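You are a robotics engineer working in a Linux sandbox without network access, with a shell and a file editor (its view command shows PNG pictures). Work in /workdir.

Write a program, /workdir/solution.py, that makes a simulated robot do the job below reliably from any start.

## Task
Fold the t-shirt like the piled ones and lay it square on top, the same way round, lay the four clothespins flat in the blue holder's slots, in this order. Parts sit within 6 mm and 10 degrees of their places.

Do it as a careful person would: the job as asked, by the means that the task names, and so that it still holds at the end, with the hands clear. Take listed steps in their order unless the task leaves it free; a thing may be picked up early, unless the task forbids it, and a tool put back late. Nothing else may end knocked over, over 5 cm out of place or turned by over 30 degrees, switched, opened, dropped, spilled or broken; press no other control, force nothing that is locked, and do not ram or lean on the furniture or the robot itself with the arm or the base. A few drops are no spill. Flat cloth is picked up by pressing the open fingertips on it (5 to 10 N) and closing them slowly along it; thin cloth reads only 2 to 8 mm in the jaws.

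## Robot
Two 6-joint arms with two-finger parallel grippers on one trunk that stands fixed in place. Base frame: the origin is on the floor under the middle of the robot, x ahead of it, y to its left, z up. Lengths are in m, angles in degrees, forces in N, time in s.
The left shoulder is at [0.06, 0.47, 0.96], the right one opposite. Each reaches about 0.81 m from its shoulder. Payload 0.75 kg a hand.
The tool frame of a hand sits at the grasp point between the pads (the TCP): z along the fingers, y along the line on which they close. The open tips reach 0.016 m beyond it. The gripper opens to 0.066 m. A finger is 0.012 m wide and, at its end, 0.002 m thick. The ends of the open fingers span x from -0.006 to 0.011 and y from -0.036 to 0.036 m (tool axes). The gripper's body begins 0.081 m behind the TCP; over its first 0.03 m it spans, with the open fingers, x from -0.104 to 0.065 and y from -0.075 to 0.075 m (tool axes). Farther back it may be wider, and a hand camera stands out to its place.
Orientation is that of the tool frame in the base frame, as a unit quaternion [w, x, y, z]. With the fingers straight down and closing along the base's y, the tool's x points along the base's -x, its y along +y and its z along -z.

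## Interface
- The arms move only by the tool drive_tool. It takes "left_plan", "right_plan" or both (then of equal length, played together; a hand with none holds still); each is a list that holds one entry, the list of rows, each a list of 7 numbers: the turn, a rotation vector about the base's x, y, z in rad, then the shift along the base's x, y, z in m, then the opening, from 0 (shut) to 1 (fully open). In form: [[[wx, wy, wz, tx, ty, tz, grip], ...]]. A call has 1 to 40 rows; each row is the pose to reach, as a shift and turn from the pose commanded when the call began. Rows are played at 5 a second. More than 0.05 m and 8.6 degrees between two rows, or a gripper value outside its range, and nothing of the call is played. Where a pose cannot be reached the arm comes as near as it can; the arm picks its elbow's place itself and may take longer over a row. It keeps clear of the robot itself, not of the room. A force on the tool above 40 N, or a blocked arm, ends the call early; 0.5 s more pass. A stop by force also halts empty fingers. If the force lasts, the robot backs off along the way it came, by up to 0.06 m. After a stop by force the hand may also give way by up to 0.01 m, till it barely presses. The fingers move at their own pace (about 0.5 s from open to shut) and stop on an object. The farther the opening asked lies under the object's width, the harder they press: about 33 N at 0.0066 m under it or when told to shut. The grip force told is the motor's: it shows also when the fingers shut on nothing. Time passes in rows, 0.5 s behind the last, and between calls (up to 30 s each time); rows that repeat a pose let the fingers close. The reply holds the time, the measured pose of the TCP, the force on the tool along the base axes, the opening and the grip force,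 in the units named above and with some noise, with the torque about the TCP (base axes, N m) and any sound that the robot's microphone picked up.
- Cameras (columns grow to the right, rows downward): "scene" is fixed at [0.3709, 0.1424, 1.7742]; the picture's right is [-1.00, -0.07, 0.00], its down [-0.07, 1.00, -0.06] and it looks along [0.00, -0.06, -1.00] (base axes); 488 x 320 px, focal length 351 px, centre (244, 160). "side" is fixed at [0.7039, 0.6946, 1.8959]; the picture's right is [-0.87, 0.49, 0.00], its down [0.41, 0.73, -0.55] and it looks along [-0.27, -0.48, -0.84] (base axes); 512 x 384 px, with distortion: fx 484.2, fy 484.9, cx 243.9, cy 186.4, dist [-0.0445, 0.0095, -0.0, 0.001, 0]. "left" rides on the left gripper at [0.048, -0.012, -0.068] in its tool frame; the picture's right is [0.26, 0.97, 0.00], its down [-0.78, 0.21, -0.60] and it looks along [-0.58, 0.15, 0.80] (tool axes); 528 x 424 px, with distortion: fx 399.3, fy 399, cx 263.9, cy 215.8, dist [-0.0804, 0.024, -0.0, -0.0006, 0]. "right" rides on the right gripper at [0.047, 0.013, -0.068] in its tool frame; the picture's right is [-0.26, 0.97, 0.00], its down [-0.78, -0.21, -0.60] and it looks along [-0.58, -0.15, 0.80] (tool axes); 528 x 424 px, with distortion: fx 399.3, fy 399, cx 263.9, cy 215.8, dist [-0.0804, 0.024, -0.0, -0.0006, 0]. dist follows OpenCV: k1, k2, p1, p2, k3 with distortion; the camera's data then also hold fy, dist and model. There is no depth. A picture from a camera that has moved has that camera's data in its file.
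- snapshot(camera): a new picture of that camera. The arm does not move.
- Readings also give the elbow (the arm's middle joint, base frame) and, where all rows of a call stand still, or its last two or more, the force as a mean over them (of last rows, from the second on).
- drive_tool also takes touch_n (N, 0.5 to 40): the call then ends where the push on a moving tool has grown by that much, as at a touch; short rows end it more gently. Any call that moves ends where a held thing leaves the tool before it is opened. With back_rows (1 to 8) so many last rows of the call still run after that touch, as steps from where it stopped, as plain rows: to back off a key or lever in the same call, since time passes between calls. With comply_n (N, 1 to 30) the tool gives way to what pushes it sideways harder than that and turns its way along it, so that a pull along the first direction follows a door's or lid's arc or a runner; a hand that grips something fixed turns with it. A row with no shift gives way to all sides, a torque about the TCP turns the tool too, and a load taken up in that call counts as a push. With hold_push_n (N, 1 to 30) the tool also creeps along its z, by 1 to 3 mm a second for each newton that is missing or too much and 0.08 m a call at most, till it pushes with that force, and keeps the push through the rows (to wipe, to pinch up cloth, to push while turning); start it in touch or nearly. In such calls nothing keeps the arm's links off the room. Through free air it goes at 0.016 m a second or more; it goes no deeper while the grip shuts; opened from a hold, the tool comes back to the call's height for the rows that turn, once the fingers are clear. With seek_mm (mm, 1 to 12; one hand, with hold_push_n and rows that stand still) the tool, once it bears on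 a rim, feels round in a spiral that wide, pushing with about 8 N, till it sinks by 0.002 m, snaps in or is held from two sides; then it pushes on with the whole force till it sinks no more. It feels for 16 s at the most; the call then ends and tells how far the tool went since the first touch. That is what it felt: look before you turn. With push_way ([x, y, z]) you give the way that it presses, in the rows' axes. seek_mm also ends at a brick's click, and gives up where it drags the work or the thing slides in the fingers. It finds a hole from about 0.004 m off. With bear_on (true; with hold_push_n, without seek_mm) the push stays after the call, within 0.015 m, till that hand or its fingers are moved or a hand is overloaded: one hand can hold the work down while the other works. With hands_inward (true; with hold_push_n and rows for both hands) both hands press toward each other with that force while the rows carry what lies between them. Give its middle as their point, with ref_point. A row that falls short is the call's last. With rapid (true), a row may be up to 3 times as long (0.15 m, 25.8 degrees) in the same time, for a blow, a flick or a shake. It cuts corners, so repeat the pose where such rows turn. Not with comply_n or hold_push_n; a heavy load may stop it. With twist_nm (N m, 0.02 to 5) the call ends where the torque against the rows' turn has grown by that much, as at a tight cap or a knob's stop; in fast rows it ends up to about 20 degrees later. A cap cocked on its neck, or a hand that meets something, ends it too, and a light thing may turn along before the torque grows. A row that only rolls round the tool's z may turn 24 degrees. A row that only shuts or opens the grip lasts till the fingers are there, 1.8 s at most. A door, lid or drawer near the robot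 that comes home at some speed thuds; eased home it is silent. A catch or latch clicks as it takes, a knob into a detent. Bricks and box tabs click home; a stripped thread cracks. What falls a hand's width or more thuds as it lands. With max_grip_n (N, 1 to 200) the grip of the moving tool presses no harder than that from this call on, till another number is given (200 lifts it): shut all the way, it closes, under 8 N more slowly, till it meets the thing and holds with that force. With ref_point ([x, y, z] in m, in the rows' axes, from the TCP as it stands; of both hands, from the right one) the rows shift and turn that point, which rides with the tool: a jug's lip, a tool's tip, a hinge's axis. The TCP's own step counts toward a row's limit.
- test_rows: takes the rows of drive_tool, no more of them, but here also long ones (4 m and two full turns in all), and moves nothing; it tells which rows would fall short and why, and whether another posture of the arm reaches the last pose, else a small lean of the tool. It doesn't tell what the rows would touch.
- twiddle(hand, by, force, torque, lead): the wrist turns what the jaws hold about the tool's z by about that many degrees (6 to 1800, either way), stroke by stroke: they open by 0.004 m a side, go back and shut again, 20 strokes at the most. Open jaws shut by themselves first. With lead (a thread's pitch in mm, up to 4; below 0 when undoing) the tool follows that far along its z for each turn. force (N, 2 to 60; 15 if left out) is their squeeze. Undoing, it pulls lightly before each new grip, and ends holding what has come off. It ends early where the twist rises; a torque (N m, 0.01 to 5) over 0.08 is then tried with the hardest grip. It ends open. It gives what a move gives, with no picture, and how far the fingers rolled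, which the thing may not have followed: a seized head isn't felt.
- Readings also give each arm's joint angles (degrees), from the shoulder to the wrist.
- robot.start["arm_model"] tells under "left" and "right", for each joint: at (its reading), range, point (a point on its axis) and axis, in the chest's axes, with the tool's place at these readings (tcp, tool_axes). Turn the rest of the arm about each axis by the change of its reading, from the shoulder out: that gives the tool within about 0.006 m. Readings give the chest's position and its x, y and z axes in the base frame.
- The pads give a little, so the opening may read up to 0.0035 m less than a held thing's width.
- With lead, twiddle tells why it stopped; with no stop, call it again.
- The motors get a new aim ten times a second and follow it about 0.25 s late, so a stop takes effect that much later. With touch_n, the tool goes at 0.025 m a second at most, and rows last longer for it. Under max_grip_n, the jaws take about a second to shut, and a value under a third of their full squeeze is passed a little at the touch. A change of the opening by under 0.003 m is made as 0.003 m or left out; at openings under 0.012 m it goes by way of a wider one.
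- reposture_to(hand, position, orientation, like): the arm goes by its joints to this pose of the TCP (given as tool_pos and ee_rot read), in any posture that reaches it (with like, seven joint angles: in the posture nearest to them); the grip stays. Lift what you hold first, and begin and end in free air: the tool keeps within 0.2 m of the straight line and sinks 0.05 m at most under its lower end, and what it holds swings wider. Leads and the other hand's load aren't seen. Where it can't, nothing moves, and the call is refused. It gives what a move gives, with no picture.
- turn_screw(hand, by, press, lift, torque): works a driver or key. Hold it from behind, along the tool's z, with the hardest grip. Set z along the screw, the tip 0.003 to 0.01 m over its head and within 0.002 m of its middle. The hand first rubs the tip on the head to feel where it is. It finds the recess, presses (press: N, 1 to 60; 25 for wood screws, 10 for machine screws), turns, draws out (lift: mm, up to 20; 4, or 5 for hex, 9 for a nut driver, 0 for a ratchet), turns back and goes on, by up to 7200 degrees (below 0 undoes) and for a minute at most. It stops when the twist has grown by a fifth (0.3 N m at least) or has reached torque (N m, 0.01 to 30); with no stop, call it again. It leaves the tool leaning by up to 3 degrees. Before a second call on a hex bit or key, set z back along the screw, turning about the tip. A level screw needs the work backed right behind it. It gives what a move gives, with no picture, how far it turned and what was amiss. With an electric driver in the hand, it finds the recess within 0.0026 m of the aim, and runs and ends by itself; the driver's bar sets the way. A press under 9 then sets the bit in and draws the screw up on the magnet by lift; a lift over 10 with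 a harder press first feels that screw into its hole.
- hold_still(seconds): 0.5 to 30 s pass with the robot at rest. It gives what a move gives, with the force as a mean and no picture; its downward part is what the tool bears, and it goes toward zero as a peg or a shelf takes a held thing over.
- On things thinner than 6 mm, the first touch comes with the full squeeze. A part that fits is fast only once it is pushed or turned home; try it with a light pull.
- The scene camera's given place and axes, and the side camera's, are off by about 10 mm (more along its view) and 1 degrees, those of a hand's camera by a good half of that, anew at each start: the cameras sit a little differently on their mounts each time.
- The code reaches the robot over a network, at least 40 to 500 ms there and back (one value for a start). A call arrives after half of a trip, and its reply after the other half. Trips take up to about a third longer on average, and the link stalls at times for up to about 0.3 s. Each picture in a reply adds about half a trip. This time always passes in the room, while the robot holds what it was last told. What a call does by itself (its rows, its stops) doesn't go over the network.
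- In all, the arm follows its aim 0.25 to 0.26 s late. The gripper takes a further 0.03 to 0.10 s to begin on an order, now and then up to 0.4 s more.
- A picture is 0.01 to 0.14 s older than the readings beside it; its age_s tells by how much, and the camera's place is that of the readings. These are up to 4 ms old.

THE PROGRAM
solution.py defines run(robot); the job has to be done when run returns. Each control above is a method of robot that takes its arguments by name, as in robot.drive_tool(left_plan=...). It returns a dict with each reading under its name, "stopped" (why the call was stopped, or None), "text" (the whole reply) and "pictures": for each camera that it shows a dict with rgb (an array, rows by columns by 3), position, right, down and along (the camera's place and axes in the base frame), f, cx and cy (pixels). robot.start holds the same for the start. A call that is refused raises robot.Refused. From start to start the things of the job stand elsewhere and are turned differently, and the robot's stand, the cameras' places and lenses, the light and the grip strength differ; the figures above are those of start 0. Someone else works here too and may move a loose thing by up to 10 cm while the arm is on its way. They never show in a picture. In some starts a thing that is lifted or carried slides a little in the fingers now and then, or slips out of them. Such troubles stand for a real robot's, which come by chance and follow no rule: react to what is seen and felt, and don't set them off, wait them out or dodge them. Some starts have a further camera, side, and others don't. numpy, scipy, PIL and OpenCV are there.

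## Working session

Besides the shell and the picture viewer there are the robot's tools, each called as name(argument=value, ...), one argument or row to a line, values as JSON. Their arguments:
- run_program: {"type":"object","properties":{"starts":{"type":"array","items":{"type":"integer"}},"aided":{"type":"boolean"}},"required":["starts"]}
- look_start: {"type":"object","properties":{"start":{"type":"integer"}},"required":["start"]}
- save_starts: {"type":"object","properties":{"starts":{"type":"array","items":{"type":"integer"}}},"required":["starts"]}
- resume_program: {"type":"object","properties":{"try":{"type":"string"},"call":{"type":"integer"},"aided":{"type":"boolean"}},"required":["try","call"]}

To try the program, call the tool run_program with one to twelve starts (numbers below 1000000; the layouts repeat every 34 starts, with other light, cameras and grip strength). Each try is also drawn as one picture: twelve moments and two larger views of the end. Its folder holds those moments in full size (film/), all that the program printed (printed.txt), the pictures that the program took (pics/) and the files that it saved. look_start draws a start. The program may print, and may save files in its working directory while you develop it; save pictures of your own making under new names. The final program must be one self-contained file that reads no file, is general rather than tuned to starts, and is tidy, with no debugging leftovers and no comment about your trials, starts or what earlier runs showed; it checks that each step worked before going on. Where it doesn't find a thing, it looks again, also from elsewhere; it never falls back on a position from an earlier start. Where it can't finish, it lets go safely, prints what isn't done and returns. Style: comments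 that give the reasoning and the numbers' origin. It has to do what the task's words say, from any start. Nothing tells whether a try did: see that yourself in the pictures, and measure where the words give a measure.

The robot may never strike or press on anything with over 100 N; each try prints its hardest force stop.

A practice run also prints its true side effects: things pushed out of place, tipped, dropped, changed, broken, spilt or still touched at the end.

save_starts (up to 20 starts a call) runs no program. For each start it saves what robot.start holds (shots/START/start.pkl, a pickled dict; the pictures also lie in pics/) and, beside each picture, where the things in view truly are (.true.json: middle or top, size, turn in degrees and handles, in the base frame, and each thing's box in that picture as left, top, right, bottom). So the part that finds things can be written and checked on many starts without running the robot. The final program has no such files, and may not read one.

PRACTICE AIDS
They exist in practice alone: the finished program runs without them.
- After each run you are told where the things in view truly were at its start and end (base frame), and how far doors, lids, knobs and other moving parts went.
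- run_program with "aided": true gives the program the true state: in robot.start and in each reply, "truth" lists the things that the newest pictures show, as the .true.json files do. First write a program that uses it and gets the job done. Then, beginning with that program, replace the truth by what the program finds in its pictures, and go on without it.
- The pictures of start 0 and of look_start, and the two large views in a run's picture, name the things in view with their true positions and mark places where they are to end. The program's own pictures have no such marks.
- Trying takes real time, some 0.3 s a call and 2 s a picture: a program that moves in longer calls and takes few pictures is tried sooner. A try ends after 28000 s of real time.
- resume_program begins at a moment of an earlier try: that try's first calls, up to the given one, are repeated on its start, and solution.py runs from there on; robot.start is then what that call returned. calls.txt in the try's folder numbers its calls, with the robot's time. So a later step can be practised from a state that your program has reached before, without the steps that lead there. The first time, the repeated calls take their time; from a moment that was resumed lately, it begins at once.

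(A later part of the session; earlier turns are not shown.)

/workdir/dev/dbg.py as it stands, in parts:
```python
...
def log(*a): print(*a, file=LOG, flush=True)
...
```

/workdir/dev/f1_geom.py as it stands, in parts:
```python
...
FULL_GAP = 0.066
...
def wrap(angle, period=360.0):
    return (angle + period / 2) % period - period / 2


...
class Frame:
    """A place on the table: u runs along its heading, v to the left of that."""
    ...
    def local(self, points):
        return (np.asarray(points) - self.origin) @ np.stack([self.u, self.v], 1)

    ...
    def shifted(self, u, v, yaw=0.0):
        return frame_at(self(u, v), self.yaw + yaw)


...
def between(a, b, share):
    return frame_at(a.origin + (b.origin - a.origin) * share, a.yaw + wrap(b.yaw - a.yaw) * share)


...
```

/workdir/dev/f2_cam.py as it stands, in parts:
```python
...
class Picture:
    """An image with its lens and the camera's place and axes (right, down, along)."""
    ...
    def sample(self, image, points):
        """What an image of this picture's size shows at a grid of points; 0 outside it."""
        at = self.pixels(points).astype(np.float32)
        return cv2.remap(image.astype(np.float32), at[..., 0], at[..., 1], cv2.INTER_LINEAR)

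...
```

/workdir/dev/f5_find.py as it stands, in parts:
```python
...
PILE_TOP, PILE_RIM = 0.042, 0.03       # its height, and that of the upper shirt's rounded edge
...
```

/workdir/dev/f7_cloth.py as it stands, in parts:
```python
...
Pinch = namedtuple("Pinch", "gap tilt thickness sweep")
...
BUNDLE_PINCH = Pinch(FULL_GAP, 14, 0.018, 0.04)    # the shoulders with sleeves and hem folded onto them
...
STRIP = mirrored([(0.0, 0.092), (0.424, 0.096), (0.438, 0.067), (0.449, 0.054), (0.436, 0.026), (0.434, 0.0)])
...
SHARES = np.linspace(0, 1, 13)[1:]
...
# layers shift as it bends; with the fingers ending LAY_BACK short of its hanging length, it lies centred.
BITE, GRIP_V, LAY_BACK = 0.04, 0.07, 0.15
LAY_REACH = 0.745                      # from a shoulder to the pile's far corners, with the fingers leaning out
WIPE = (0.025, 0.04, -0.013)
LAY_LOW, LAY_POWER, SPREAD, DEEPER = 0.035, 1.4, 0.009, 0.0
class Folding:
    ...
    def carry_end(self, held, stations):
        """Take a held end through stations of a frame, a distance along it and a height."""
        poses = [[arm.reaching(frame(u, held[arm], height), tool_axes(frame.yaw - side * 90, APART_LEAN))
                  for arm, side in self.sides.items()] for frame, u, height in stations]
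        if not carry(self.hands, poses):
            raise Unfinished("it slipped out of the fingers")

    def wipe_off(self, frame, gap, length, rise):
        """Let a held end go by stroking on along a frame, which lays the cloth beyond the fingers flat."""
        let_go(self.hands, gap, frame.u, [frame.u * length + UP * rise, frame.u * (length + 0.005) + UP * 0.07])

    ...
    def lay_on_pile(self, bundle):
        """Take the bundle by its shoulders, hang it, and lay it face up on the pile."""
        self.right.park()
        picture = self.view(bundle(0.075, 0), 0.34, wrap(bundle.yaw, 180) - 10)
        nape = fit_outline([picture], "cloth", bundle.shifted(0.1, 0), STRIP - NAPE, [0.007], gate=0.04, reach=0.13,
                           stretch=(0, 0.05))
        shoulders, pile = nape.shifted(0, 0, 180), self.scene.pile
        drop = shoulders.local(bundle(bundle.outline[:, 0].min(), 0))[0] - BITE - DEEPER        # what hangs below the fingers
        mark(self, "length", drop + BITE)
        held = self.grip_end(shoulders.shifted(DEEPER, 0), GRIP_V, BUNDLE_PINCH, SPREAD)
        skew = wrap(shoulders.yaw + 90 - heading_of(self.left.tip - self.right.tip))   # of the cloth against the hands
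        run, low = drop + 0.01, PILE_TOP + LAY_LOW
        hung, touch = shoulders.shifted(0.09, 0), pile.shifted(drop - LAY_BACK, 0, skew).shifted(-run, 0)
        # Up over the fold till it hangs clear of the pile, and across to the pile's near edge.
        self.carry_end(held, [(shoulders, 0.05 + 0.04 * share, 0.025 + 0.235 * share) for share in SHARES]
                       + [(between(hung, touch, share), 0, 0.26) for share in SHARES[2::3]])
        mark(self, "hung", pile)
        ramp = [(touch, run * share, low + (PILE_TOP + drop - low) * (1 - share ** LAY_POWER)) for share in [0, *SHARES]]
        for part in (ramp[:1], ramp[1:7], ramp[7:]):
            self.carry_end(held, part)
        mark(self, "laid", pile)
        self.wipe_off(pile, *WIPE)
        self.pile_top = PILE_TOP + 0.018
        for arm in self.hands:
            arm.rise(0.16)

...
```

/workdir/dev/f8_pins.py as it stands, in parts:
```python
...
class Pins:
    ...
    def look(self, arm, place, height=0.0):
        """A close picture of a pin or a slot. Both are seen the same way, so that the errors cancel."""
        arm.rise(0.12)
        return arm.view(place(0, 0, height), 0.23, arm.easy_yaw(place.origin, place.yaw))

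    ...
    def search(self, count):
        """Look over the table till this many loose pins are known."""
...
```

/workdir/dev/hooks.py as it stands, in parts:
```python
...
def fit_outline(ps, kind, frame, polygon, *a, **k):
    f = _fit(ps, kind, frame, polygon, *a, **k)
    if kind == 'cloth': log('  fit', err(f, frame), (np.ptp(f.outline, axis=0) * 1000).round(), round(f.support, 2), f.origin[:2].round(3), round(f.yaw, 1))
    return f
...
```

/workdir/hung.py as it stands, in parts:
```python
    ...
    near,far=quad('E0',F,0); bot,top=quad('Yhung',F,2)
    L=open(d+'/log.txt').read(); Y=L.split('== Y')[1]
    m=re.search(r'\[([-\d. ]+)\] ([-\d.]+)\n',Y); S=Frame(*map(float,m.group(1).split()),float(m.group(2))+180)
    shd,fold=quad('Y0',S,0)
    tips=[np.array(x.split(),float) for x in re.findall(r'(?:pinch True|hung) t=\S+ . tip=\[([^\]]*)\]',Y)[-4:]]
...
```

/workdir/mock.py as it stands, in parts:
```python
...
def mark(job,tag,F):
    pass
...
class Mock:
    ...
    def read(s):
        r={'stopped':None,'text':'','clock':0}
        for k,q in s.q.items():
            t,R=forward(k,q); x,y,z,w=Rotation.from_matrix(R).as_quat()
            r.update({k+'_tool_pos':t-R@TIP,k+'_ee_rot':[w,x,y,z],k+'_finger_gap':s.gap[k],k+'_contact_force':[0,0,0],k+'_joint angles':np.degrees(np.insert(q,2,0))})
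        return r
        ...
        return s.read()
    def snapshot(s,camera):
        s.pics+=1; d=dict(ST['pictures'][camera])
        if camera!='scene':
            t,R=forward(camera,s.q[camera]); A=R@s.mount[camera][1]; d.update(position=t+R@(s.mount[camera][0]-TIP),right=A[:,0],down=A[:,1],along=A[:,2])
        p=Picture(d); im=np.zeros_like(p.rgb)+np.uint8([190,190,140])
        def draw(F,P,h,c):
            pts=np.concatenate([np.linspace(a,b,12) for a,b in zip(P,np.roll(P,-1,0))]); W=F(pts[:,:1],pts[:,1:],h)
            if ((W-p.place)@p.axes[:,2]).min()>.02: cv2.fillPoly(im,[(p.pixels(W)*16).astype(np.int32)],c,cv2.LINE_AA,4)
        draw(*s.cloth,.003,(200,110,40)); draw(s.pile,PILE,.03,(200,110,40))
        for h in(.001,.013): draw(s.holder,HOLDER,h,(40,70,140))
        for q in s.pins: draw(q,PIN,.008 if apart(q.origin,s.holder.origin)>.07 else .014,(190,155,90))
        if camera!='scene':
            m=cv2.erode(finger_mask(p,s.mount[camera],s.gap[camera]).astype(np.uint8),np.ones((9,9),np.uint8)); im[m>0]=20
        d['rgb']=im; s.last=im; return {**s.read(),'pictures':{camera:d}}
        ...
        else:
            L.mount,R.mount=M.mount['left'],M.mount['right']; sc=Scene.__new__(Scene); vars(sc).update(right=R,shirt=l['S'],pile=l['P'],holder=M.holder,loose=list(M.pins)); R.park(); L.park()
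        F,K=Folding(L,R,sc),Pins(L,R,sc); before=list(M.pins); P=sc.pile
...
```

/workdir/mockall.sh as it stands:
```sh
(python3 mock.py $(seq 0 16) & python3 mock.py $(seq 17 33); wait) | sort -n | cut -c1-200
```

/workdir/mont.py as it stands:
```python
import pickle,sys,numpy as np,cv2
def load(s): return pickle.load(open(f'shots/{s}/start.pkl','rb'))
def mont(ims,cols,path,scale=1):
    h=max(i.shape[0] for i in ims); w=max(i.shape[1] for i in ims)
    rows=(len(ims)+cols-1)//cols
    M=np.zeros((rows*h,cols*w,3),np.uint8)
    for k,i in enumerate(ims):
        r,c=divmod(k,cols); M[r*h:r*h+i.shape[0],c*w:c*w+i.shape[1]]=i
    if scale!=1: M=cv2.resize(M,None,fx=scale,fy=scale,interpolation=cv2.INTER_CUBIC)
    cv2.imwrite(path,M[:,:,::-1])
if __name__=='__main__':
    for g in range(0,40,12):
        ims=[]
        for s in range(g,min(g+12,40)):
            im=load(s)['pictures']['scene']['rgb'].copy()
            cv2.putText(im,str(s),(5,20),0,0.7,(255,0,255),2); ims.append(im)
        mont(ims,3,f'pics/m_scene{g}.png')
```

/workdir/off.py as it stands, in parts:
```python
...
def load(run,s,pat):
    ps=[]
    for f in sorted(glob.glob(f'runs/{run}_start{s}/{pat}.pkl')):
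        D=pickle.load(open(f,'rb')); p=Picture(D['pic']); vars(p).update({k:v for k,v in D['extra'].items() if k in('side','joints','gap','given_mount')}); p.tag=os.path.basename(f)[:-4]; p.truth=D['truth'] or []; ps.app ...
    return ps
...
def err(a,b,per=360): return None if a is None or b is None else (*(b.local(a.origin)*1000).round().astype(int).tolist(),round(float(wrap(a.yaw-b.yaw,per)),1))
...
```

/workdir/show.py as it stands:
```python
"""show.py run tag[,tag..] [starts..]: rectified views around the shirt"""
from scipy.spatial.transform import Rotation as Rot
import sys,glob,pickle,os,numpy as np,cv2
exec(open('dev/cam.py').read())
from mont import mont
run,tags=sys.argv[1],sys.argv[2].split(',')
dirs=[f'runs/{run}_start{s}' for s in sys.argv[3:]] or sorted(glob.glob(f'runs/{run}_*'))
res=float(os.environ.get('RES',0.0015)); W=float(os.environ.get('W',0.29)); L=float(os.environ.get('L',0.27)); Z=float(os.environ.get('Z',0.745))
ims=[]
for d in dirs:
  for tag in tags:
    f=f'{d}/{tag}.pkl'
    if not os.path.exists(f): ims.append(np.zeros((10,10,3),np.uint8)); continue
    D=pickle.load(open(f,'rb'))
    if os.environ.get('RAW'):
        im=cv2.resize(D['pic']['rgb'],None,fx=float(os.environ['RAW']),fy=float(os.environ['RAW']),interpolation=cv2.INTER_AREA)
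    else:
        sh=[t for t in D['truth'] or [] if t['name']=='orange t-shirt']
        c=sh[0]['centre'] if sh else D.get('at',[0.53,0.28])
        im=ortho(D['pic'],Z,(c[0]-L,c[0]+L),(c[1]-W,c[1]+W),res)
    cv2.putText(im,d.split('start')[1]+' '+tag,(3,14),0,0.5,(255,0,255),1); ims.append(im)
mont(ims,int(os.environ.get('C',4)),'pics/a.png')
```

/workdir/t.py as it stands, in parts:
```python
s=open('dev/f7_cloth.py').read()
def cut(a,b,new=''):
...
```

View /workdir/pics/a.png

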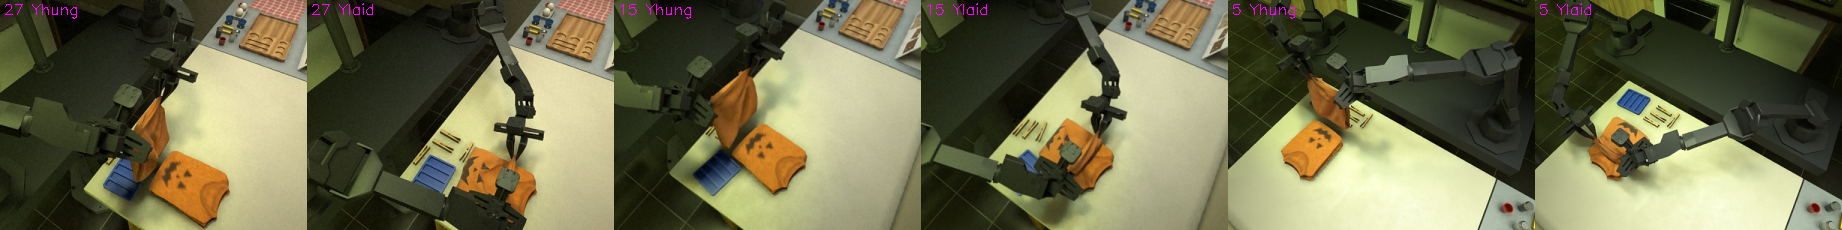

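```bash
cd /workdir && cat > prepick.py <<'EOF'
exec(open('off.py').read())
import re
def get(f):
    D=pickle.load(open(f,'rb')); p=Picture(D['pic']); p.hidden=D['extra']['hidden']; p.truth=D['truth'] or []; return p
ims=[]; run=sys.argv[1]
for s in sys.argv[2:]:
    d=f'runs/{run}_start{s}'; L=open(d+'/log.txt').read(); Y=L.split('== Y')[1]
    m=re.search(r'\[([-\d. ]+)\] ([-\d.]+)\n',Y); S=Frame(*map(float,m.group(1).split()),float(m.group(2))+180)
    p=get(sorted(glob.glob(d+'/T[0-9].pkl'))[-1])
    u=np.arange(.26,-.05,-.001); v=np.arange(.15,-.15,-.001)
    pts=S(u[:,None,None],v[:,None],.012); im=np.ascontiguousarray(np.clip(p.sample(p.rgb,pts)*1.25,0,255).astype(np.uint8))
    for a,b in ((0,.07),(0,-.07)): cv2.circle(im,(int((.15-b)*1000),int((.26-a)*1000)),3,(0,255,255))
    cv2.rectangle(im,(150-93,260),(150+93,260-220),(0,255,255)); cv2.putText(im,s,(3,14),0,.5,(255,0,255)); ims.append(im)
while len(ims)%6: ims.append(ims[0]*0)
cv2.imwrite('pics/a.png',np.vstack([np.hstack(ims[i:i+6]) for i in range(0,len(ims),6)])[...,::-1])
EOF
python3 prepick.py 034 1 0 26 10 5 4 27 11 31 32 13 15
```

```text
(no output)
```

View /workdir/pics/a.png

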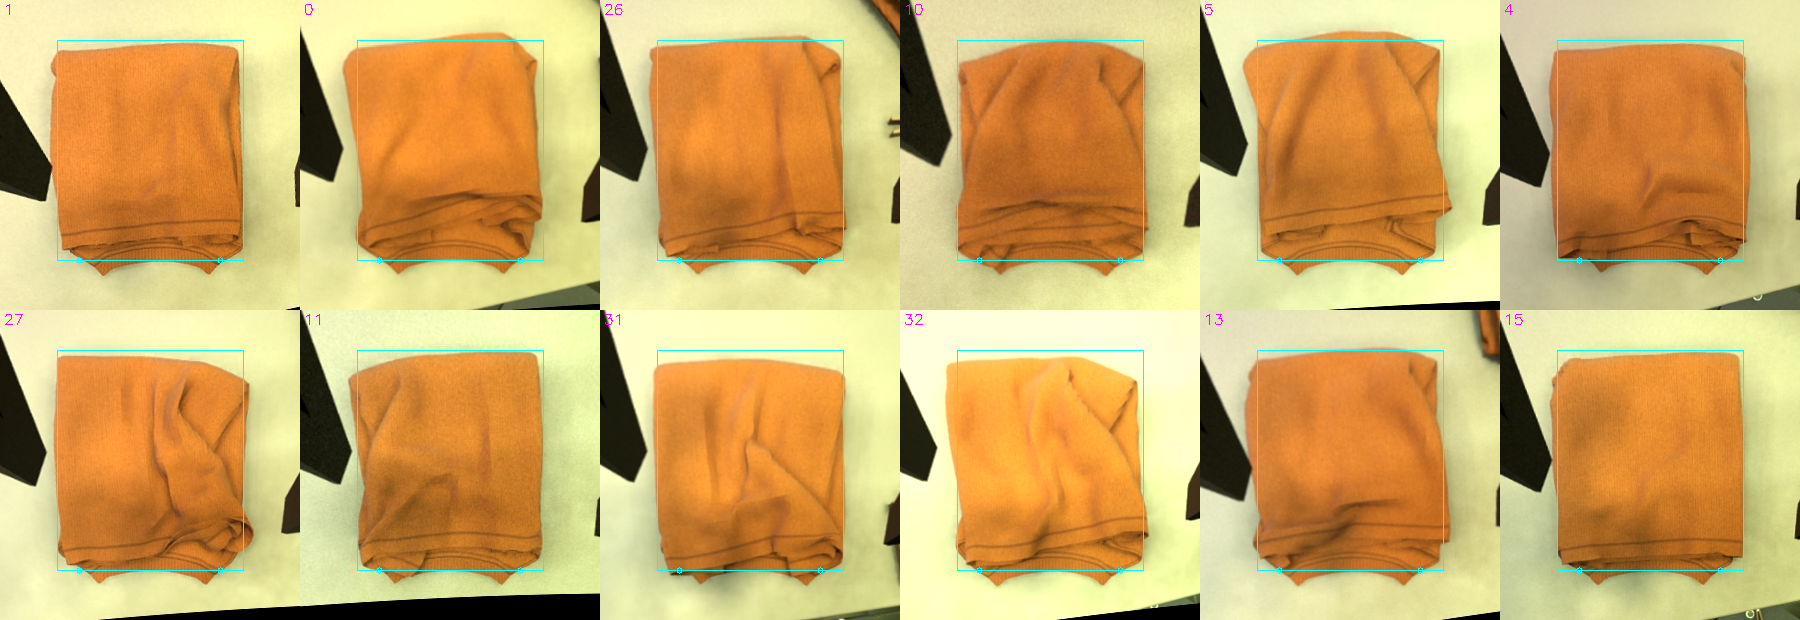

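```bash
cd /workdir && python3 hung.py runs/031_* | cut -c1-220; python3 - <<'EOF'
import numpy as np
A=np.load('/tmp/hung.npy'); print('skew',(A[:,17]-A[:,18]).round(),'vc',((A[:,19]+A[:,20])/2).round(),'hands',(A[:,15]-A[:,16]).round())
EOF
C=6 RAW=0.6 python3 show.py 034 H2,H3 27 15 5
```

```text
 031_start14 len 220 sh( 10   2) fold(204 204) pin(54 47) gap( 7.7  8.4) botz(115 100) botu(-104 -108) botv( 81  -80) hands(-149 -150) | near u( -59  -70) v(102  -81) far(130 103)
 031_start19 len 221 sh( 14   9) fold(203 214) pin(54 49) gap( 7.5  8.6) botz(114 116) botu(-124 -112) botv( 95  -89) hands(-154 -152) | near u( -74  -72) v(105  -85) far(130 116)
  031_start2 len 220 sh( 15   8) fold(195 200) pin(53 48) gap( 6.6  8.6) botz(116 115) botu(-117  -97) botv( 92  -88) hands(-147 -149) | near u( -78  -75) v( 98  -93) far(134 105)
 031_start20 len 224 sh( 10   9) fold(205 209) pin(53 50) gap( 6.2  7.8) botz(109  97) botu( -99 -121) botv( 90  -94) hands(-149 -150) | near u( -69  -79) v(105  -83) far(131 114)
 031_start24 len 220 sh( -5   8) fold(190 214) pin(53 45) gap( 7.0  8.9) botz(122 108) botu(-111 -113) botv( 80  -85) hands(-151 -152) | near u( -71  -82) v( 98  -85) far(135  98)
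 031_start25 len 220 sh( 14   8) fold(207 201) pin(53 44) gap( 7.0  8.6) botz(110 113) botu(-113 -118) botv( 93  -87) hands(-146 -149) | near u( -76  -80) v(104  -86) far(122 102)
 031_start28 len 222 sh(  9   9) fold(205 200) pin(42 38) gap( 8.5  7.6) botz(105 119) botu(-134 -102) botv( 94  -77) hands(-151 -149) | near u( -87  -86) v(101  -89) far(122 114)
  031_start3 len 228 sh( 11   6) fold(214 216) pin(52 50) gap( 7.6  8.0) botz(100 117) botu( -99 -113) botv( 83 -101) hands(-148 -150) | near u( -77  -85) v( 97  -90) far(110 118)
 031_start30 len 222 sh( 10   4) fold(187 200) pin(52 45) gap( 7.5  7.5) botz(192 112) botu(-110  -90) botv( 96  -87) hands(-128 -126) | near u( -50  -56) v(104  -82) far(135 128)
  031_start7 len 225 sh(  2   9) fold(202 222) pin(53 49) gap( 7.0  9.0) botz(109 117) botu(-106 -113) botv(102  -93) hands(-149 -149) | near u( -62  -80) v(112  -77) far(129  96)
  031_start8 len 221 sh(  9   5) fold(199 206) pin(54 52) gap( 8.2  7.1) botz(167 109) botu(-135 -103) botv( 90 -100) hands(-148 -149) | near u( -88  -71) v( 95  -94) far(120 119)
  031_start9 len 221 sh( 15  11) fold(204 201) pin(54 46) gap( 8.1  8.5) botz(129 168) botu(-119 -165) botv(100   91) hands(-150 -151) | near u( -66  -74) v(105  -81) far(129 116)
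        mean len 222 sh(  9   7) fold(201 207) pin(52 47) gap( 7.4  8.2) botz(124 116) botu(-114 -113) botv( 91  -74) hands(-148 -148) | near u( -71  -76) v(102  -85) far(127 111)
          sd len   2 sh(  6   2) fold(  7   7) pin( 3  4) gap( 0.6  0.6) botz( 26  17) botu(  12   18) botv(  7   50) hands(   6    7) | near u(  11    8) v(  4    5) far(  7   9)
skew [ 11.  -2.  -4.  10.  11.   3.  -2.   8.   7.  19. -17.   9.] vc [11. 10.  3. 11.  7.  9.  6.  4. 11. 18.  1. 12.] hands [ 1. -3.  2.  1.  1.  3. -2.  2. -2.  0.  1.  2.]
```

View /workdir/pics/a.png

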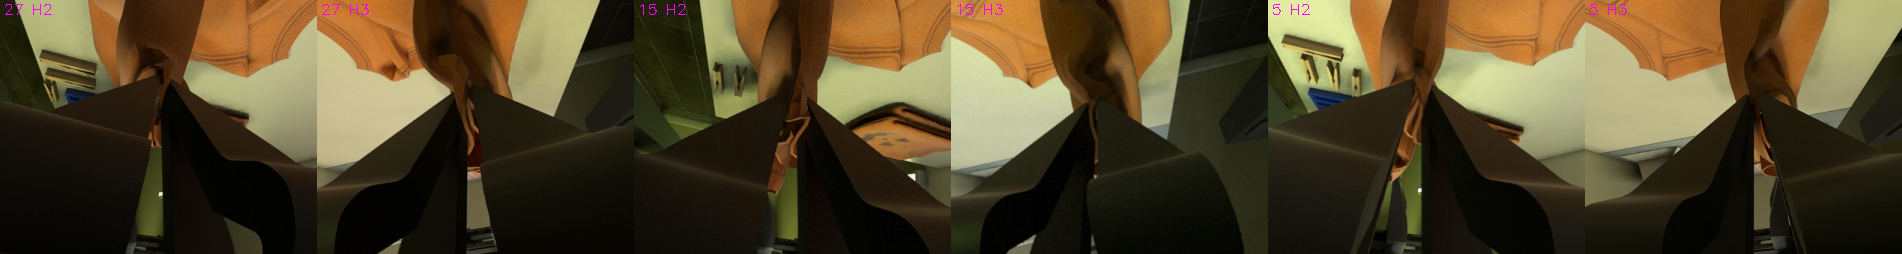

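```bash
cd /workdir && for s in 1 4 27 32 31 10 15 13 0 11 5 26; do echo "$s $(sed -n '/== Y/,/== B/p' runs/034_start$s/log.txt | grep "^laid\|>> Ylaid\|centre\|>> E" | sed 's/z=.*gap/gap/; s/t=[0-9.]* //; s/lower.*//; s/>> //; s/\[([^)]*), ([^)]*), ([^)]*), ([^)]*), /[/' | tr -s ' ' | tr '\n' ' ')"; done | cut -c1-260
```

```text
1 Ylaid [(10, -1, 74)] 0.22 106 laid l tip=[18.4 75.5 73.9] gap=0.0071  laid r tip=[ 28.5 -68.7 73.4] gap=0.0071  E [(71, 11, 47)] 0.28 77  centre (-26.9, 4.3) pile (-121.3, 91.1, 2.1) believed (0.1, 2.0, 0.1)  
4 Ylaid [(9, -2, 72)] 0.21 108 laid l tip=[21.3 75.3 77.8] gap=0.0067  laid r tip=[ 25.6 -71. 75.3] gap=0.0081  E [(66, 5, 48)] 0.28 79  centre (-27.0, -0.1) pile (-99.8, 104.5, 1.1) believed (3.7, 2.2, -0.0)  
27 Ylaid [(8, -6, 74)] 0.19 108 laid l tip=[16.3 74.8 76.7] gap=0.0065  laid r tip=[ 25.7 -73.7 74.5] gap=0.0092  E [(68, 15, 57)] 0.27 83  centre (-18.0, -6.0) pile (-4.1, 24.3, -1.6) believed (3.2, 3.9, 0.2)  
32 Ylaid [(9, -3, 80)] 0.2 112 laid l tip=[14.8 82. 74.7] gap=0.0073  laid r tip=[ 27.2 -74.8 74.8] gap=0.008  E [(67, 3, 49)] 0.27 77  centre (-19.6, 6.3) pile (-159.3, 115.2, 1.7) believed (0.3, 3.8, -0.8)  
31 Ylaid [(8, -6, 74)] 0.2 111 laid l tip=[18.2 79.1 77.6] gap=0.0063  laid r tip=[ 22.4 -80.2 71.7] gap=0.0047  E [(59, 2, 54)] 0.28 85  centre (-19.1, -3.3) pile (-112.1, 91.1, 0.3) believed (0.5, 2.1, -0.3)  
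10 Ylaid [(10, -3, 69)] 0.2 108 laid l tip=[22.7 74. 79.1] gap=0.0061  laid r tip=[ 27.7 -71.6 75.1] gap=0.0079  E [(72, 17, 56)] 0.26 80  centre (-16.2, 1.5) pile (-31.5, 61.4, -0.9) believed (3.6, 2.3, 0.9)  
15 Ylaid [(11, 1, 70)] 0.19 106 laid l tip=[21.9 80.3 74.9] gap=0.0042  laid r tip=[ 29.1 -77.3 74. ] gap=0.007  E [(67, 5, 47)] 0.28 83  centre (-17.6, -4.2) pile (-144.8, 15.1, -1.1) believed (2.6, 3.4, -1.1)  
13 Ylaid [(18, 3, 72)] 0.19 104 laid l tip=[24. 78.8 75.4] gap=0.007  laid r tip=[ 30.1 -77.2 74.6] gap=0.0074  E [(51, 5, 71)] 0.27 81  centre (-13.8, 8.8) pile (-61.7, 33.2, 0.0) believed (-1.1, 2.2, -0.7)  
0 Ylaid [(24, 3, 72)] 0.21 109 laid l tip=[29.7 74.7 77.1] gap=0.0062  laid r tip=[ 35.1 -72.8 76.4] gap=0.0056  E [(91, 12, 50)] 0.27 75  centre (-13.4, 10.7) pile (-74.0, 9.5, 0.3) believed (2.1, 1.3, -0.2)  
11 Ylaid [(10, -2, 69)] 0.19 111 laid l tip=[23.2 75.2 74.8] gap=0.0075  laid r tip=[ 26.7 -75.2 73.8] gap=0.0075  E [(74, -15, 52)] 0.26 81  centre (-13.6, 3.1) pile (-149.0, 80.8, -1.3) believed (0.7, 4.3, 0.8)  
5 Ylaid [(25, 5, 70)] 0.2 97 laid l tip=[32.3 72.2 74.3] gap=0.0065  laid r tip=[ 38. -73.5 76. ] gap=0.0079  E [(76, -16, 51)] 0.25 85  centre (-13.0, -0.7) pile (-75.4, 65.6, 2.5) believed (-3.8, -2.5, -0.3)  
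26 Ylaid [(21, 2, 69)] 0.2 108 laid l tip=[22.9 77.8 78.3] gap=0.0076  laid r tip=[ 33.8 -67.6 75.7] gap=0.0079  E [(93, 4, 56)] 0.28 82  centre (1.9, -3.1) pile (-28.4, -1.4, -0.2) believed (1.3, -1.0, -0.3)  
```

```bash
cd /workdir && cat > laid.py <<'EOF'
exec(open('off.py').read())
import re
rows=[]
for d in sys.argv[1:]:
    if not os.path.exists(d+'/E0.pkl'): continue
    def T(tag): return pickle.load(open(f'{d}/{tag}.pkl','rb'))['truth'] or []
    def sh(tag): return [t for t in T(tag) if t['name']=='orange t-shirt']
    def pile(tag):
        pl=sorted([t for t in T(tag) if t['name']=='folded orange t-shirt'],key=lambda t:-t['centre'][2]); return pl and Frame(*pl[0]['centre'][:2],wrap(pl[0]['yaw']+90))
    F=pile('E0'); M=pile(os.path.basename(sorted(glob.glob(d+'/M[0-9].pkl'))[-1])[:-4])
    def near(tag):
        if not sh(tag): return np.zeros(4)
        c=F.local(np.array(sh(tag)[0]['corners']))*1000; a=c[np.argsort(c[:,0])[:2]]; return a[np.argsort(-a[:,1])].T.ravel()
    def cen(tag): return F.local(np.array(sh(tag)[0]['centre']))*1000 if sh(tag) else np.zeros(2)
    print(d[5:],'pile moved',err(F,M),'hung c',cen('Yhung').round(),'laid',near('Ylaid').round(),cen('Ylaid').round(),'E',near('E0').round(),cen('E0').round())
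EOF
python3 laid.py runs/034_*
```

```text
034_start0 pile moved (0, 0, 0.0) hung c [-151.    6.] laid [-99. -98. 106. -80.] [-19.   9.] E [-99. -98. 107. -80.] [-13.  11.]
034_start1 pile moved (0, 0, 0.0) hung c [-149.   -9.] laid [-130. -112.   90.  -97.] [-34.   3.] E [-128. -112.   91.  -96.] [-27.   4.]
034_start10 pile moved (0, 0, 0.0) hung c [-146.  -10.] laid [-112.  -89.   84. -103.] [-26.  -2.] E [-111.  -88.   86. -103.] [-16.   2.]
034_start11 pile moved (0, 0, 0.0) hung c [-154.    2.] laid [-92. -99. 108. -83.] [-25.   7.] E [-94. -98. 106. -84.] [-14.   3.]
034_start13 pile moved (0, 0, 0.0) hung c [-149.    4.] laid [-99. -96. 106. -84.] [-23.   8.] E [-96. -98. 108. -82.] [-14.   9.]
034_start15 pile moved (0, 0, 0.0) hung c [-146.   -6.] laid [-111.  -78.   79. -104.] [-25.  -4.] E [-112.  -82.   80. -105.] [-18.  -4.]
034_start26 pile moved (0, 0, 0.0) hung c [-150.  -13.] laid [ -93.  -85.   86. -102.] [-11.  -4.] E [ -91.  -80.   87. -102.] [ 2. -3.]
034_start27 pile moved (0, 0, 0.0) hung c [-147.  -15.] laid [-120.  -85.   71. -113.] [-28.  -8.] E [-120.  -81.   70. -113.] [-18.  -6.]
034_start31 pile moved (0, 0, 0.0) hung c [-147.   -9.] laid [-102. -102.   88. -102.] [-28.  -4.] E [-103. -103.   88. -101.] [-19.  -3.]
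034_start32 pile moved (0, 0, 0.0) hung c [-148.   -2.] laid [-105. -100.  103.  -86.] [-28.   7.] E [-105. -102.  103.  -84.] [-20.   6.]
034_start4 pile moved (0, 0, 0.0) hung c [-150.   -8.] laid [-108. -111.   88.  -99.] [-33.  -1.] E [-109. -111.   88.  -99.] [-27.  -0.]
034_start5 pile moved (0, 0, 0.0) hung c [-148.   -2.] laid [-98. -89.  92. -95.] [-18.   0.] E [-98. -90.  92. -96.] [-13.  -1.]
```

```bash
cd /workdir && grep -l "== G" runs/*/log.txt; for f in $(grep -l "== G" runs/*/log.txt); do head -1 $f; grep -h ">> [EFG] " $f; done | cut -c1-200; C=6 RAW=0.6 python3 show.py 034 F1 1 0 26 10 5 4 27 11 31 32 13 15
```

```text
runs/028_start19/log.txt
runs/028_start2/log.txt
runs/028_start8/log.txt
runs/030_start14/log.txt
runs/030_start19/log.txt
runs/030_start2/log.txt
runs/030_start20/log.txt
runs/030_start24/log.txt
runs/030_start25/log.txt
runs/030_start28/log.txt
runs/030_start3/log.txt
runs/030_start30/log.txt
runs/030_start7/log.txt
runs/030_start8/log.txt
runs/030_start9/log.txt
{'pinch': 'side', 'spread': 0.008, 'low': 0.03, 'kind': (0.054, 19, 0.022, 0.018), 'pat': [(-0.09, 0.05), (-0.09, -0.05), (-0.03, 0.0)]}
>> E [(107, 26, 52), (100, -59, 59), (-7, 45, 53), (-17, -23, 47), (86, 15, 53)] 0.27 82
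>> G [(106, 27, 52), (99, -60, 60), (-8, 46, 53), (-17, -23, 47), (86, 15, 53)] 0.28 81
>> F [(106, 26, 52), (100, -60, 61), (-9, 44, 53), (-17, -25, 47), (85, 15, 53)] 0.28 80
{'pat': [(-0.09, 0.05), (-0.09, -0.05), (-0.03, 0.0)]}
>> E [(140, 22, 19), (126, -48, 56), (38, 55, 56), (14, -28, 54), (113, 7, 50)] 0.26 82
>> G [(142, 21, 20), (126, -50, 55), (39, 56, 57), (13, -28, 53), (113, 6, 50)] 0.26 79
>> F [(144, 19, 14), (132, -55, 49), (44, 53, 57), (19, -31, 53), (119, 3, 48)] 0.26 79
{'kind': (0.05, 14, 0.014, 0.015), 'advance': 0.228, 'pat': [(-0.09, 0.05), (-0.09, -0.05), (-0.03, 0.0)]}
>> E [(118, 43, 62), (103, -22, 60), (12, 56, 55), (-2, -50, 59), (87, -5, 61)] 0.26 80
>> G [(117, 44, 62), (104, -23, 59), (8, 57, 55), (-3, -50, 57), (90, -2, 48)] 0.27 78
>> F [(119, 42, 60), (104, -24, 59), (10, 56, 55), (-2, -52, 57), (90, -4, 47)] 0.27 77
{'advance': 0.215, 'hem_wipe': (0.03, 0.02, 0.01), 'wipe': (0.045, 0.025, 0.005), 'stroke': (4, 0.05, 0.03, 0.0), 'return': (16, -0.05, 0.015, 0, 0)}
>> E [(126, 29, 55), (92, -10, 56), (7, 38, 50), (-4, -33, 56), (74, -10, 70)] 0.26 91
>> F [(126, 33, 53), (97, -11, 54), (7, 38, 50), (4, -35, 52), (84, -11, 69)] 0.26 89
>> G [(128, 31, 53), (97, -13, 54), (8, 38, 50), (3, -35, 52), (93, -5, 65)] 0.26 79
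{'kind': (0.066, 20, 0.022, 0.036), 'hem_low': 0.022, 'stroke': (4, 0.04, 0.025, 0.0), 'return': (24, -0.05, 0.015, 0, 0.02)}
>> E [(132, 52, 55), (117, -30, 56), (19, 48, 60), (35, -46, 51), (74, -21, 71)] 0.26 99
>> F [(134, 52, 52), (118, -32, 55), (22, 48, 60), (36, -49, 51), (79, -20, 73)] 0.26 98
>> G [(135, 52, 51), (118, -32, 54), (21, 49, 58), (36, -49, 51), (78, -19, 72)] 0.26 98
{'stroke': (4, 0.04, 0.025, 0.0), 'return': (16, 0.02, 0.015, 0, 0)}
>> E [(102, 45, 61), (103, -2, 58), (16, 34, 58), (-3, -27, 52), (107, 10, 72)] 0.26 96
>> F [(102, 42, 62), (104, -3, 55), (19, 30, 55), (-1, -28, 50), (114, 10, 52)] 0.27 83
>> G [(102, 42, 62), (103, -3, 55), (18, 30, 55), (-1, -28, 50), (114, 10, 52)] 0.27 83
{'hem_sweep': 0.016, 'low': 0.018, 'wipe': (0.015, 0.045, 0.0), 'stroke': (4, 0.04, 0.0, 0.025), 'return': (16, 0.05, 0.015, 0, 0.025)}
>> E [(120, 23, 53), (-73, 104, 27), (31, 41, 65), (12, -43, 43), (115, -5, 52)] 0.25 98
>> F [(130, 13, 34), (-61, 102, 31), (65, 16, 60), (27, -52, 43), (137, -37, 14)] 0.26 101
>> G [(129, 17, 34), (-62, 101, 29), (65, 23, 63), (28, -49, 43), (135, -30, 14)] 0.26 98
{'advance': 0.195, 'hem_low': 0.022, 'deeper': 0.005, 'stroke': (4, 0.04, 0.025, 0.0), 'return': (16, 0.0, 0.015, 0.01, 0.02)}
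>> E [(111, 19, 52), (112, -20, 54), (43, 34, 56), (42, -43, 54), (120, -22, 59)] 0.25 83
>> F [(111, 20, 52), (113, -21, 54), (43, 33, 55), (42, -44, 53), (121, -23, 57)] 0.26 82
>> G [(112, 20, 51), (113, -20, 52), (45, 33, 54), (43, -44, 53), (126, -22, 50)] 0.26 81
{'advance': 0.215, 'low': 0.035, 'wipe': (0.025, 0.04, -0.015), 'stroke': (4, 0.04, 0.0, 0.03), 'return': (10, 0.02, 0.02, 0, 0)}
>> E [(126, 38, 53), (83, -34, 58), (33, 47, 62), (14, -53, 57), (109, 6, 61)] 0.26 77
>> F [(127, 36, 52), (82, -39, 59), (32, 43, 62), (14, -55, 57), (108, 0, 59)] 0.26 77
>> G [(126, 38, 53), (82, -32, 58), (32, 48, 56), (15, -52, 56), (108, 6, 58)] 0.26 76
{'hem_sweep': 0.005, 'spread': 0.01, 'short': 0.0, 'stroke': (4, 0.04, 0.025, 0.0), 'return': (30, 0.02, 0.015, 0, 0.02)}
>> E [(117, 42, 58), (102, -38, 59), (31, 58, 58), (9, -35, 50), (112, -1, 51)] 0.28 78
>> F [(121, 46, 55), (106, -41, 57), (32, 56, 56), (11, -37, 50), (114, -3, 50)] 0.28 76
>> G [(123, 46, 54), (107, -42, 57), (34, 56, 55), (11, -36, 50), (116, -4, 49)] 0.28 77
{'hem_low': 0.022, 'low': 0.018, 'stroke': (4, 0.04, 0.0, 0.03), 'return': (24, 0.02, 0.015, 0, 0)}
>> E [(148, 30, 52), (117, -24, 48), (35, 51, 66), (38, -53, 52), (135, -11, 53)] 0.23 89
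>> F [(149, 32, 45), (119, -26, 48), (39, 54, 57), (42, -54, 51), (138, -11, 52)] 0.24 84
>> G [(149, 30, 45), (118, -27, 48), (40, 57, 56), (41, -54, 51), (137, -11, 54)] 0.24 84
{'power': 2.0, 'lay': 2.0, 'half': 0.078, 'stroke': (4, 0.04, 0.025, 0.0), 'return': (16, 0.02, 0.015, 0, 0.03)}
>> E [(121, 44, 72), (104, -36, 77), (8, 43, 63), (21, -62, 56), (90, -3, 71)] 0.25 82
>> F [(124, 41, 69), (102, -35, 76), (10, 45, 59), (20, -60, 58), (89, -4, 71)] 0.25 81
>> G [(125, 41, 68), (104, -34, 75), (11, 46, 58), (21, -59, 57), (90, -2, 71)] 0.25 81
{'hem_sweep': 0.005, 'kind': (0.066, 20, 0.022, 0.028), 'stroke': (8, 0.04, 0.025, 0.0), 'return': (16, 0.02, 0.015, 0, 0.02)}
>> E [(99, 49, 56), (-23, 75, 43), (31, 27, 68), (6, -22, 49), (114, 10, 43)] 0.25 92
>> F [(106, 56, 52), (-22, 75, 43), (71, -19, 65), (25, -50, 43), (126, -40, 13)] 0.27 109
>> G [(107, 57, 52), (-22, 75, 43), (69, -19, 64), (24, -49, 43), (127, -42, 13)] 0.27 99
{'advance': 0.195, 'wipe': (0.025, 0.04, 0.01), 'stroke': (2, 0.04, 0.025, 0.0), 'return': (24, 0.02, 0.015, 0, 0.025)}
>> E [(137, 66, 54), (94, -31, 57), (52, 60, 58), (29, -39, 51), (124, -15, 65)] 0.25 92
>> F [(136, 68, 48), (93, -35, 58), (52, 62, 58), (28, -38, 50), (120, -21, 42)] 0.26 80
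>> G [(136, 69, 45), (95, -34, 57), (53, 64, 58), (28, -38, 50), (122, -20, 39)] 0.25 80
{'kind': (0.066, 14, 0.018, 0.02), 'hem_wipe': (0.012, 0.03, 0.0), 'stroke': (4, 0.0, 0.025, 0.0), 'return': (10, 0.02, 0.015, 0, 0.02)}
>> E [(111, 53, 65), (-60, 93, 44), (14, 40, 75), (-5, -2, 42), (100, 8, 43)] 0.26 89
>> F [(115, 48, 60), (-61, 94, 41), (28, 29, 58), (-4, -3, 42), (106, 3, 43)] 0.26 85
>> G [(117, 48, 58), (-59, 95, 40), (36, 31, 57), (-4, -3, 42), (106, 2, 43)] 0.26 85
```

View /workdir/pics/a.png

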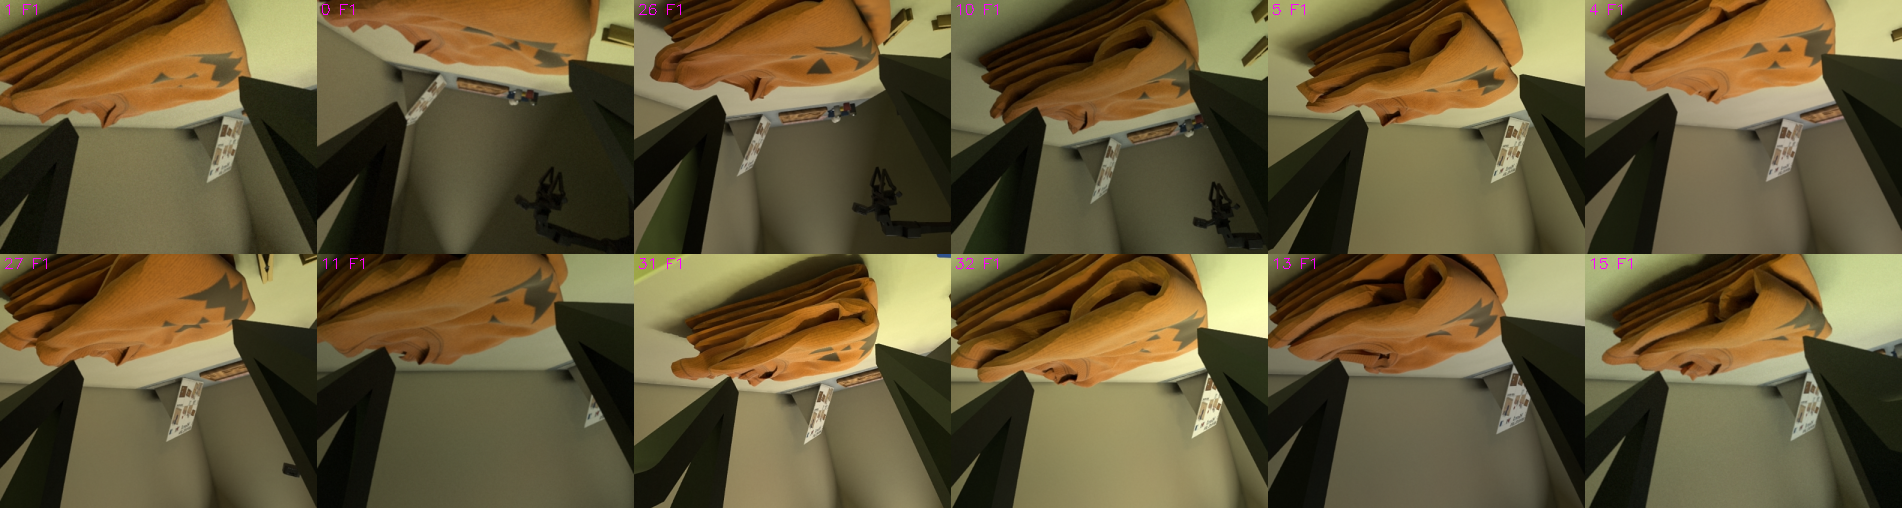

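```bash
cd /workdir && python3 - <<'EOF'
p='dev/f7_cloth.py'; s=open(p).read()
a=s.index("        skew = wrap(shoulders.yaw"); b=s.index("        self.wipe_off(pile, *WIPE)")
new='''        run = drop + 0.01

        def ramp(start, floor):
            return [(start, run * share, floor + LAY_LOW + (drop - LAY_LOW) * (1 - share ** LAY_POWER)) for share in [0, *SHARES]]

        # How it hangs depends on what each hand has caught. So it is first let down on the bare table, where that shows.
        trial = shoulders.shifted(0.04, 0)
        self.carry_end(held, [(shoulders, 0.05 + 0.04 * share, 0.025 + 0.235 * share) for share in SHARES])
        self.let_down(held, ramp(trial, 0)[:TRIAL])
        fold = fit_outline([arm.look() for arm in self.hands], "cloth", trial.shifted(LANDS, 0), STRIP, [0.015],
                           gate=0.04, reach=0.11, stretch=(0, 0.05))
        mark(self, "trial", trial)
        ahead, aside = trial.local(fold.origin) - [LANDS, 0] if fold.support > 0.1 else (0, 0)
        touch = pile.shifted(drop - LAY_BACK - GAIN * np.clip(ahead, -0.015, 0.015), 0, np.degrees(aside / 0.15)).shifted(-run, 0)
        self.carry_end(held, ramp(trial, 0)[:TRIAL - 1][::-1] + [(between(trial, touch, share), 0, 0.26) for share in SHARES[2::3]])
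        mark(self, "hung", pile)
        self.let_down(held, ramp(touch, PILE_TOP))
        mark(self, "laid", pile)
'''
s=s[:a]+new+s[b:]
s=s.replace('''    def wipe_off(self''','''    def let_down(self, held, ramp):
        """Take hanging cloth to the top of a ramp of stations, let its swing die away, and go down the ramp."""
        self.carry_end(held, ramp[:1])
        self.left.reading.update(self.left.robot.hold_still(seconds=1.5))
        for part in (ramp[1:7], ramp[7:]):
            self.carry_end(held, part)

    def wipe_off(self''')
s=s.replace("BITE, GRIP_V, LAY_BACK = 0.04, 0.07, 0.15","BITE, GRIP_V, LAY_BACK = 0.04, 0.07, 0.157\nTRIAL, LANDS, GAIN = 10, 0.058, 0.5")
open(p,'w').write(s)
EOF
cat > dev/y6.py <<'EOF'
A_ = dict(PINS=False); B_ = dict(PINS=False, BUNDLE_PINCH=Pinch(FULL_GAP, 14, 0.018, 0.033), BITE=0.037)
VARIANTS = {1: A_, 0: A_, 26: A_, 10: A_, 5: A_, 27: A_, 13: A_, 15: {}, 21: B_, 22: B_, 23: B_, 4: B_}
EOF
grep -n "hold_still" mock.py || python3 - <<'EOF'
p='/workdir/mock.py'; s=open(p).read()
s=s.replace("    def snapshot(s,camera):","    def hold_still(s,seconds): return s.read()\n    def snapshot(s,camera):")
open(p,'w').write(s)
EOF
timeout 550 bash mockall.sh
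```

```text
17 parked 0 in [] y 0.16 [122, 0] 250 54 1594 {'R:lJ2': 73, 'T:lJ6': 111}Traceback (most recent call last):
  File "/workdir/mock.py", line 120, in <module>
    M.stage='K'; K.clear_away(F.work_areas()); R.park(); info+=['parked',sum(p not in before for p in M.pins),'in',[round(c*1000) for p in M.pins if (c:=min(signed_distance(np.array([p(u,0)[:2] for u in(-.045,0,.045)]),a).min() for a in F.work_areas()))<0],'y',round(F.strip_place.origin[1],2)]
                 ~~~~~~~~~~~~^^^^^^^^^^^^^^^^
  File "<string>", line 143, in clear_away
  File "<string>", line 143, in <genexpr>
  File "<string>", line 122, in set_aside
AttributeError: 'Scene' object has no attribute 'table'

During handling of the above exception, another exception occurred:

Traceback (most recent call last):
  File "/workdir/mock.py", line 127, in <module>
    except Exception as e: info.append(traceback.format_exc()[-500:]); cv2.imwrite('pics/a.png',M.last[...,::-1])
                                                                                                ^^^^^^
AttributeError: 'Mock' object has no attribute 'last'
Traceback (most recent call last):
  File "/workdir/mock.py", line 120, in <module>
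    M.stage='K'; K.clear_away(F.work_areas()); R.park(); info+=['parked',sum(p not in before for p in M.pins),'in',[round(c*1000) for p in M.pins if (c:=min(signed_distance(np.array([p(u,0)[:2] for u in(-.045,0,.045)]),a).min() for a in F.work_areas()))<0],'y',round(F.strip_place.origin[1],2)]
                 ~~~~~~~~~~~~^^^^^^^^^^^^^^^^
  File "<string>", line 143, in clear_away
  File "<string>", line 143, in <genexpr>
  File "<string>", line 122, in set_aside
AttributeError: 'Scene' object has no attribute 'table'

During handling of the above exception, another exception occurred:

Traceback (most recent call last):
  File "/workdir/mock.py", line 127, in <module>
    except Exception as e: info.append(traceback.format_exc()[-500:]); cv2.imwrite('pics/a.png',M.last[...,::-1])
                                                                                                ^^^^^^
AttributeError: 'Mock' object has no attribute 'last'
```

```bash
cd /workdir && sed -i "s/loose=list(M.pins)); R.park()/loose=list(M.pins),table=footprint((l['S'],SHIRT),(M.holder,HOLDER),(l['P'],PILE),*((p,PIN) for p in M.pins))); R.park()/" mock.py && timeout 570 bash mockall.sh
```

```text
0 parked 2 in [] y 0.17 ['l', 'r', 81, 0] 280 58 1722 {}
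1 parked 2 in [] y 0.16 ['r', 'r', 163, 0] 285 58 1699 {'T:lJ6': 111, 'T:rJ6': 110, 'B:rJ6': 110}
2 parked 2 in [-3] y 0.16 ['r', 'r', 124, 0] 286 58 1711 {'T:lJ6': 111}
3 parked 1 in [] y 0.16 ['r', 114, 0] 269 56 1654 {'T:lJ6': 112}
4 parked 3 in [] y 0.16 ['r', 'r', 'r', 151, 0] 301 60 1787 {'T:lJ6': 112}
5 parked 2 in [] y 0.16 ['r', 'r', 110, 0] 287 58 1701 {'K:rnear': -249, 'R:lJ2': 73, 'T:lJ6': 112, 'T:rJ6': 110, 'B:rJ6': 110}
6 parked 1 in [] y 0.16 ['r', 140, 0] 255 54 1609 {'R:lJ2': 70, 'T:lJ6': 112, 'T:rJ6': 112, 'Y:rJ6': 110, 'B:rJ6': 112}
7 parked 1 in [-1] y 0.16 ['r', 215, 0] 268 56 1674 {'T:lJ6': 112}
8 parked 1 in [] y 0.16 ['r', 180, 0] 269 56 1660 {'T:lJ6': 112}
9 parked 2 in [] y 0.16 ['r', 'r', 55, 0] 281 58 1663 {'K:rnear': -250, 'L:lnear': -241, 'R:lnear': -234, 'T:lJ6': 112, 'T:rJ6': 114, 'B:rJ6': 115}
10 parked 1 in [] y 0.16 ['r', 77, 0] 269 56 1668 {'T:lJ6': 112}
11 incomplete
12 parked 1 in [] y 0.16 ['r', 137, 0] 269 56 1661 {'T:lJ6': 112, 'T:rJ6': 110, 'B:rJ6': 110}
13 parked 2 in [] y 0.16 ['l', 'r', 77, 0] 280 58 1720 {'K:lnear': -249, 'T:lJ6': 112}
14 parked 2 in [] y 0.16 ['l', 'r', 159, 0] 286 58 1740 {'T:lJ6': 112}
15 parked 3 in [] y 0.16 ['l', 'r', 'r', 143, 0] 305 60 1815 {'T:lJ6': 112}
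16 parked 2 in [] y 0.16 ['l', 'r', 91, 0] 280 58 1697 {'K:lnear': -248, 'T:lJ6': 112}
17 parked 0 in [] y 0.16 [122, 0] 250 54 1594 {'R:lJ2': 73, 'T:lJ6': 111}
18 parked 1 in [] y 0.16 ['r', 92, 0] 259 56 1658 {'K:rnear': -247, 'R:lnear': -250, 'T:lJ6': 112}
19 parked 2 in [] y 0.16 ['l', 'r', 131, 0] 303 60 1813 {'T:lJ6': 113}
20 parked 2 in [] y 0.16 ['r', 'r', 149, 0] 274 56 1655 {'R:lJ2': 70, 'T:lJ6': 112}
21 parked 3 in [] y 0.16 ['r', 'l', 'r', 132, 0] 304 60 1775 {'T:lJ6': 112}
22 parked 3 in [] y 0.16 ['r', 'r', 'r', 158, 0] 319 62 1817 {'H:rstep': 79, 'H:rJ7': 202, 'H:rJ5': 172, 'H:rlow': -12, 'T:lJ6': 110}
23 parked 2 in [] y 0.16 ['r', 'l', 167, 0] 287 58 1739 {'T:lJ6': 111}
24 parked 2 in [] y 0.16 ['r', 'r', 73, 0] 281 58 1663 {'R:lJ2': 82, 'T:lJ6': 112, 'T:rJ6': 112, 'B:rJ6': 113}
25 parked 1 in [] y 0.16 ['r', 187, 0] 269 56 1678 {'T:lJ6': 112}
26 parked 3 in [] y 0.16 ['r', 'r', 'r'] 284 56 1633 {}
27 parked 3 in [] y 0.16 ['l', 'r', 'r', 42, 0] 302 60 1736 {'T:lJ6': 112}
28 parked 2 in [] y 0.16 ['r', 'l', 166, 0] 286 58 1714 {'T:lJ6': 112}
29 incomplete
30 parked 1 in [] y 0.16 ['r', 95, 0] 263 56 1616 {'T:lJ6': 112}
31 parked 4 in [] y 0.16 ['r', 'r', 'l', 'r', 152, 0] 323 62 1876 {'T:lJ6': 111}
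32 parked 3 in [] y 0.16 ['r', 'l', 'r', 204, 0] 306 60 1833 {'T:lJ6': 112}
33 parked 1 in [] y 0.16 ['r', 113, 0] 255 54 1590 {'L:lnear': -224, 'R:lnear': -227, 'T:lJ6': 112}
```

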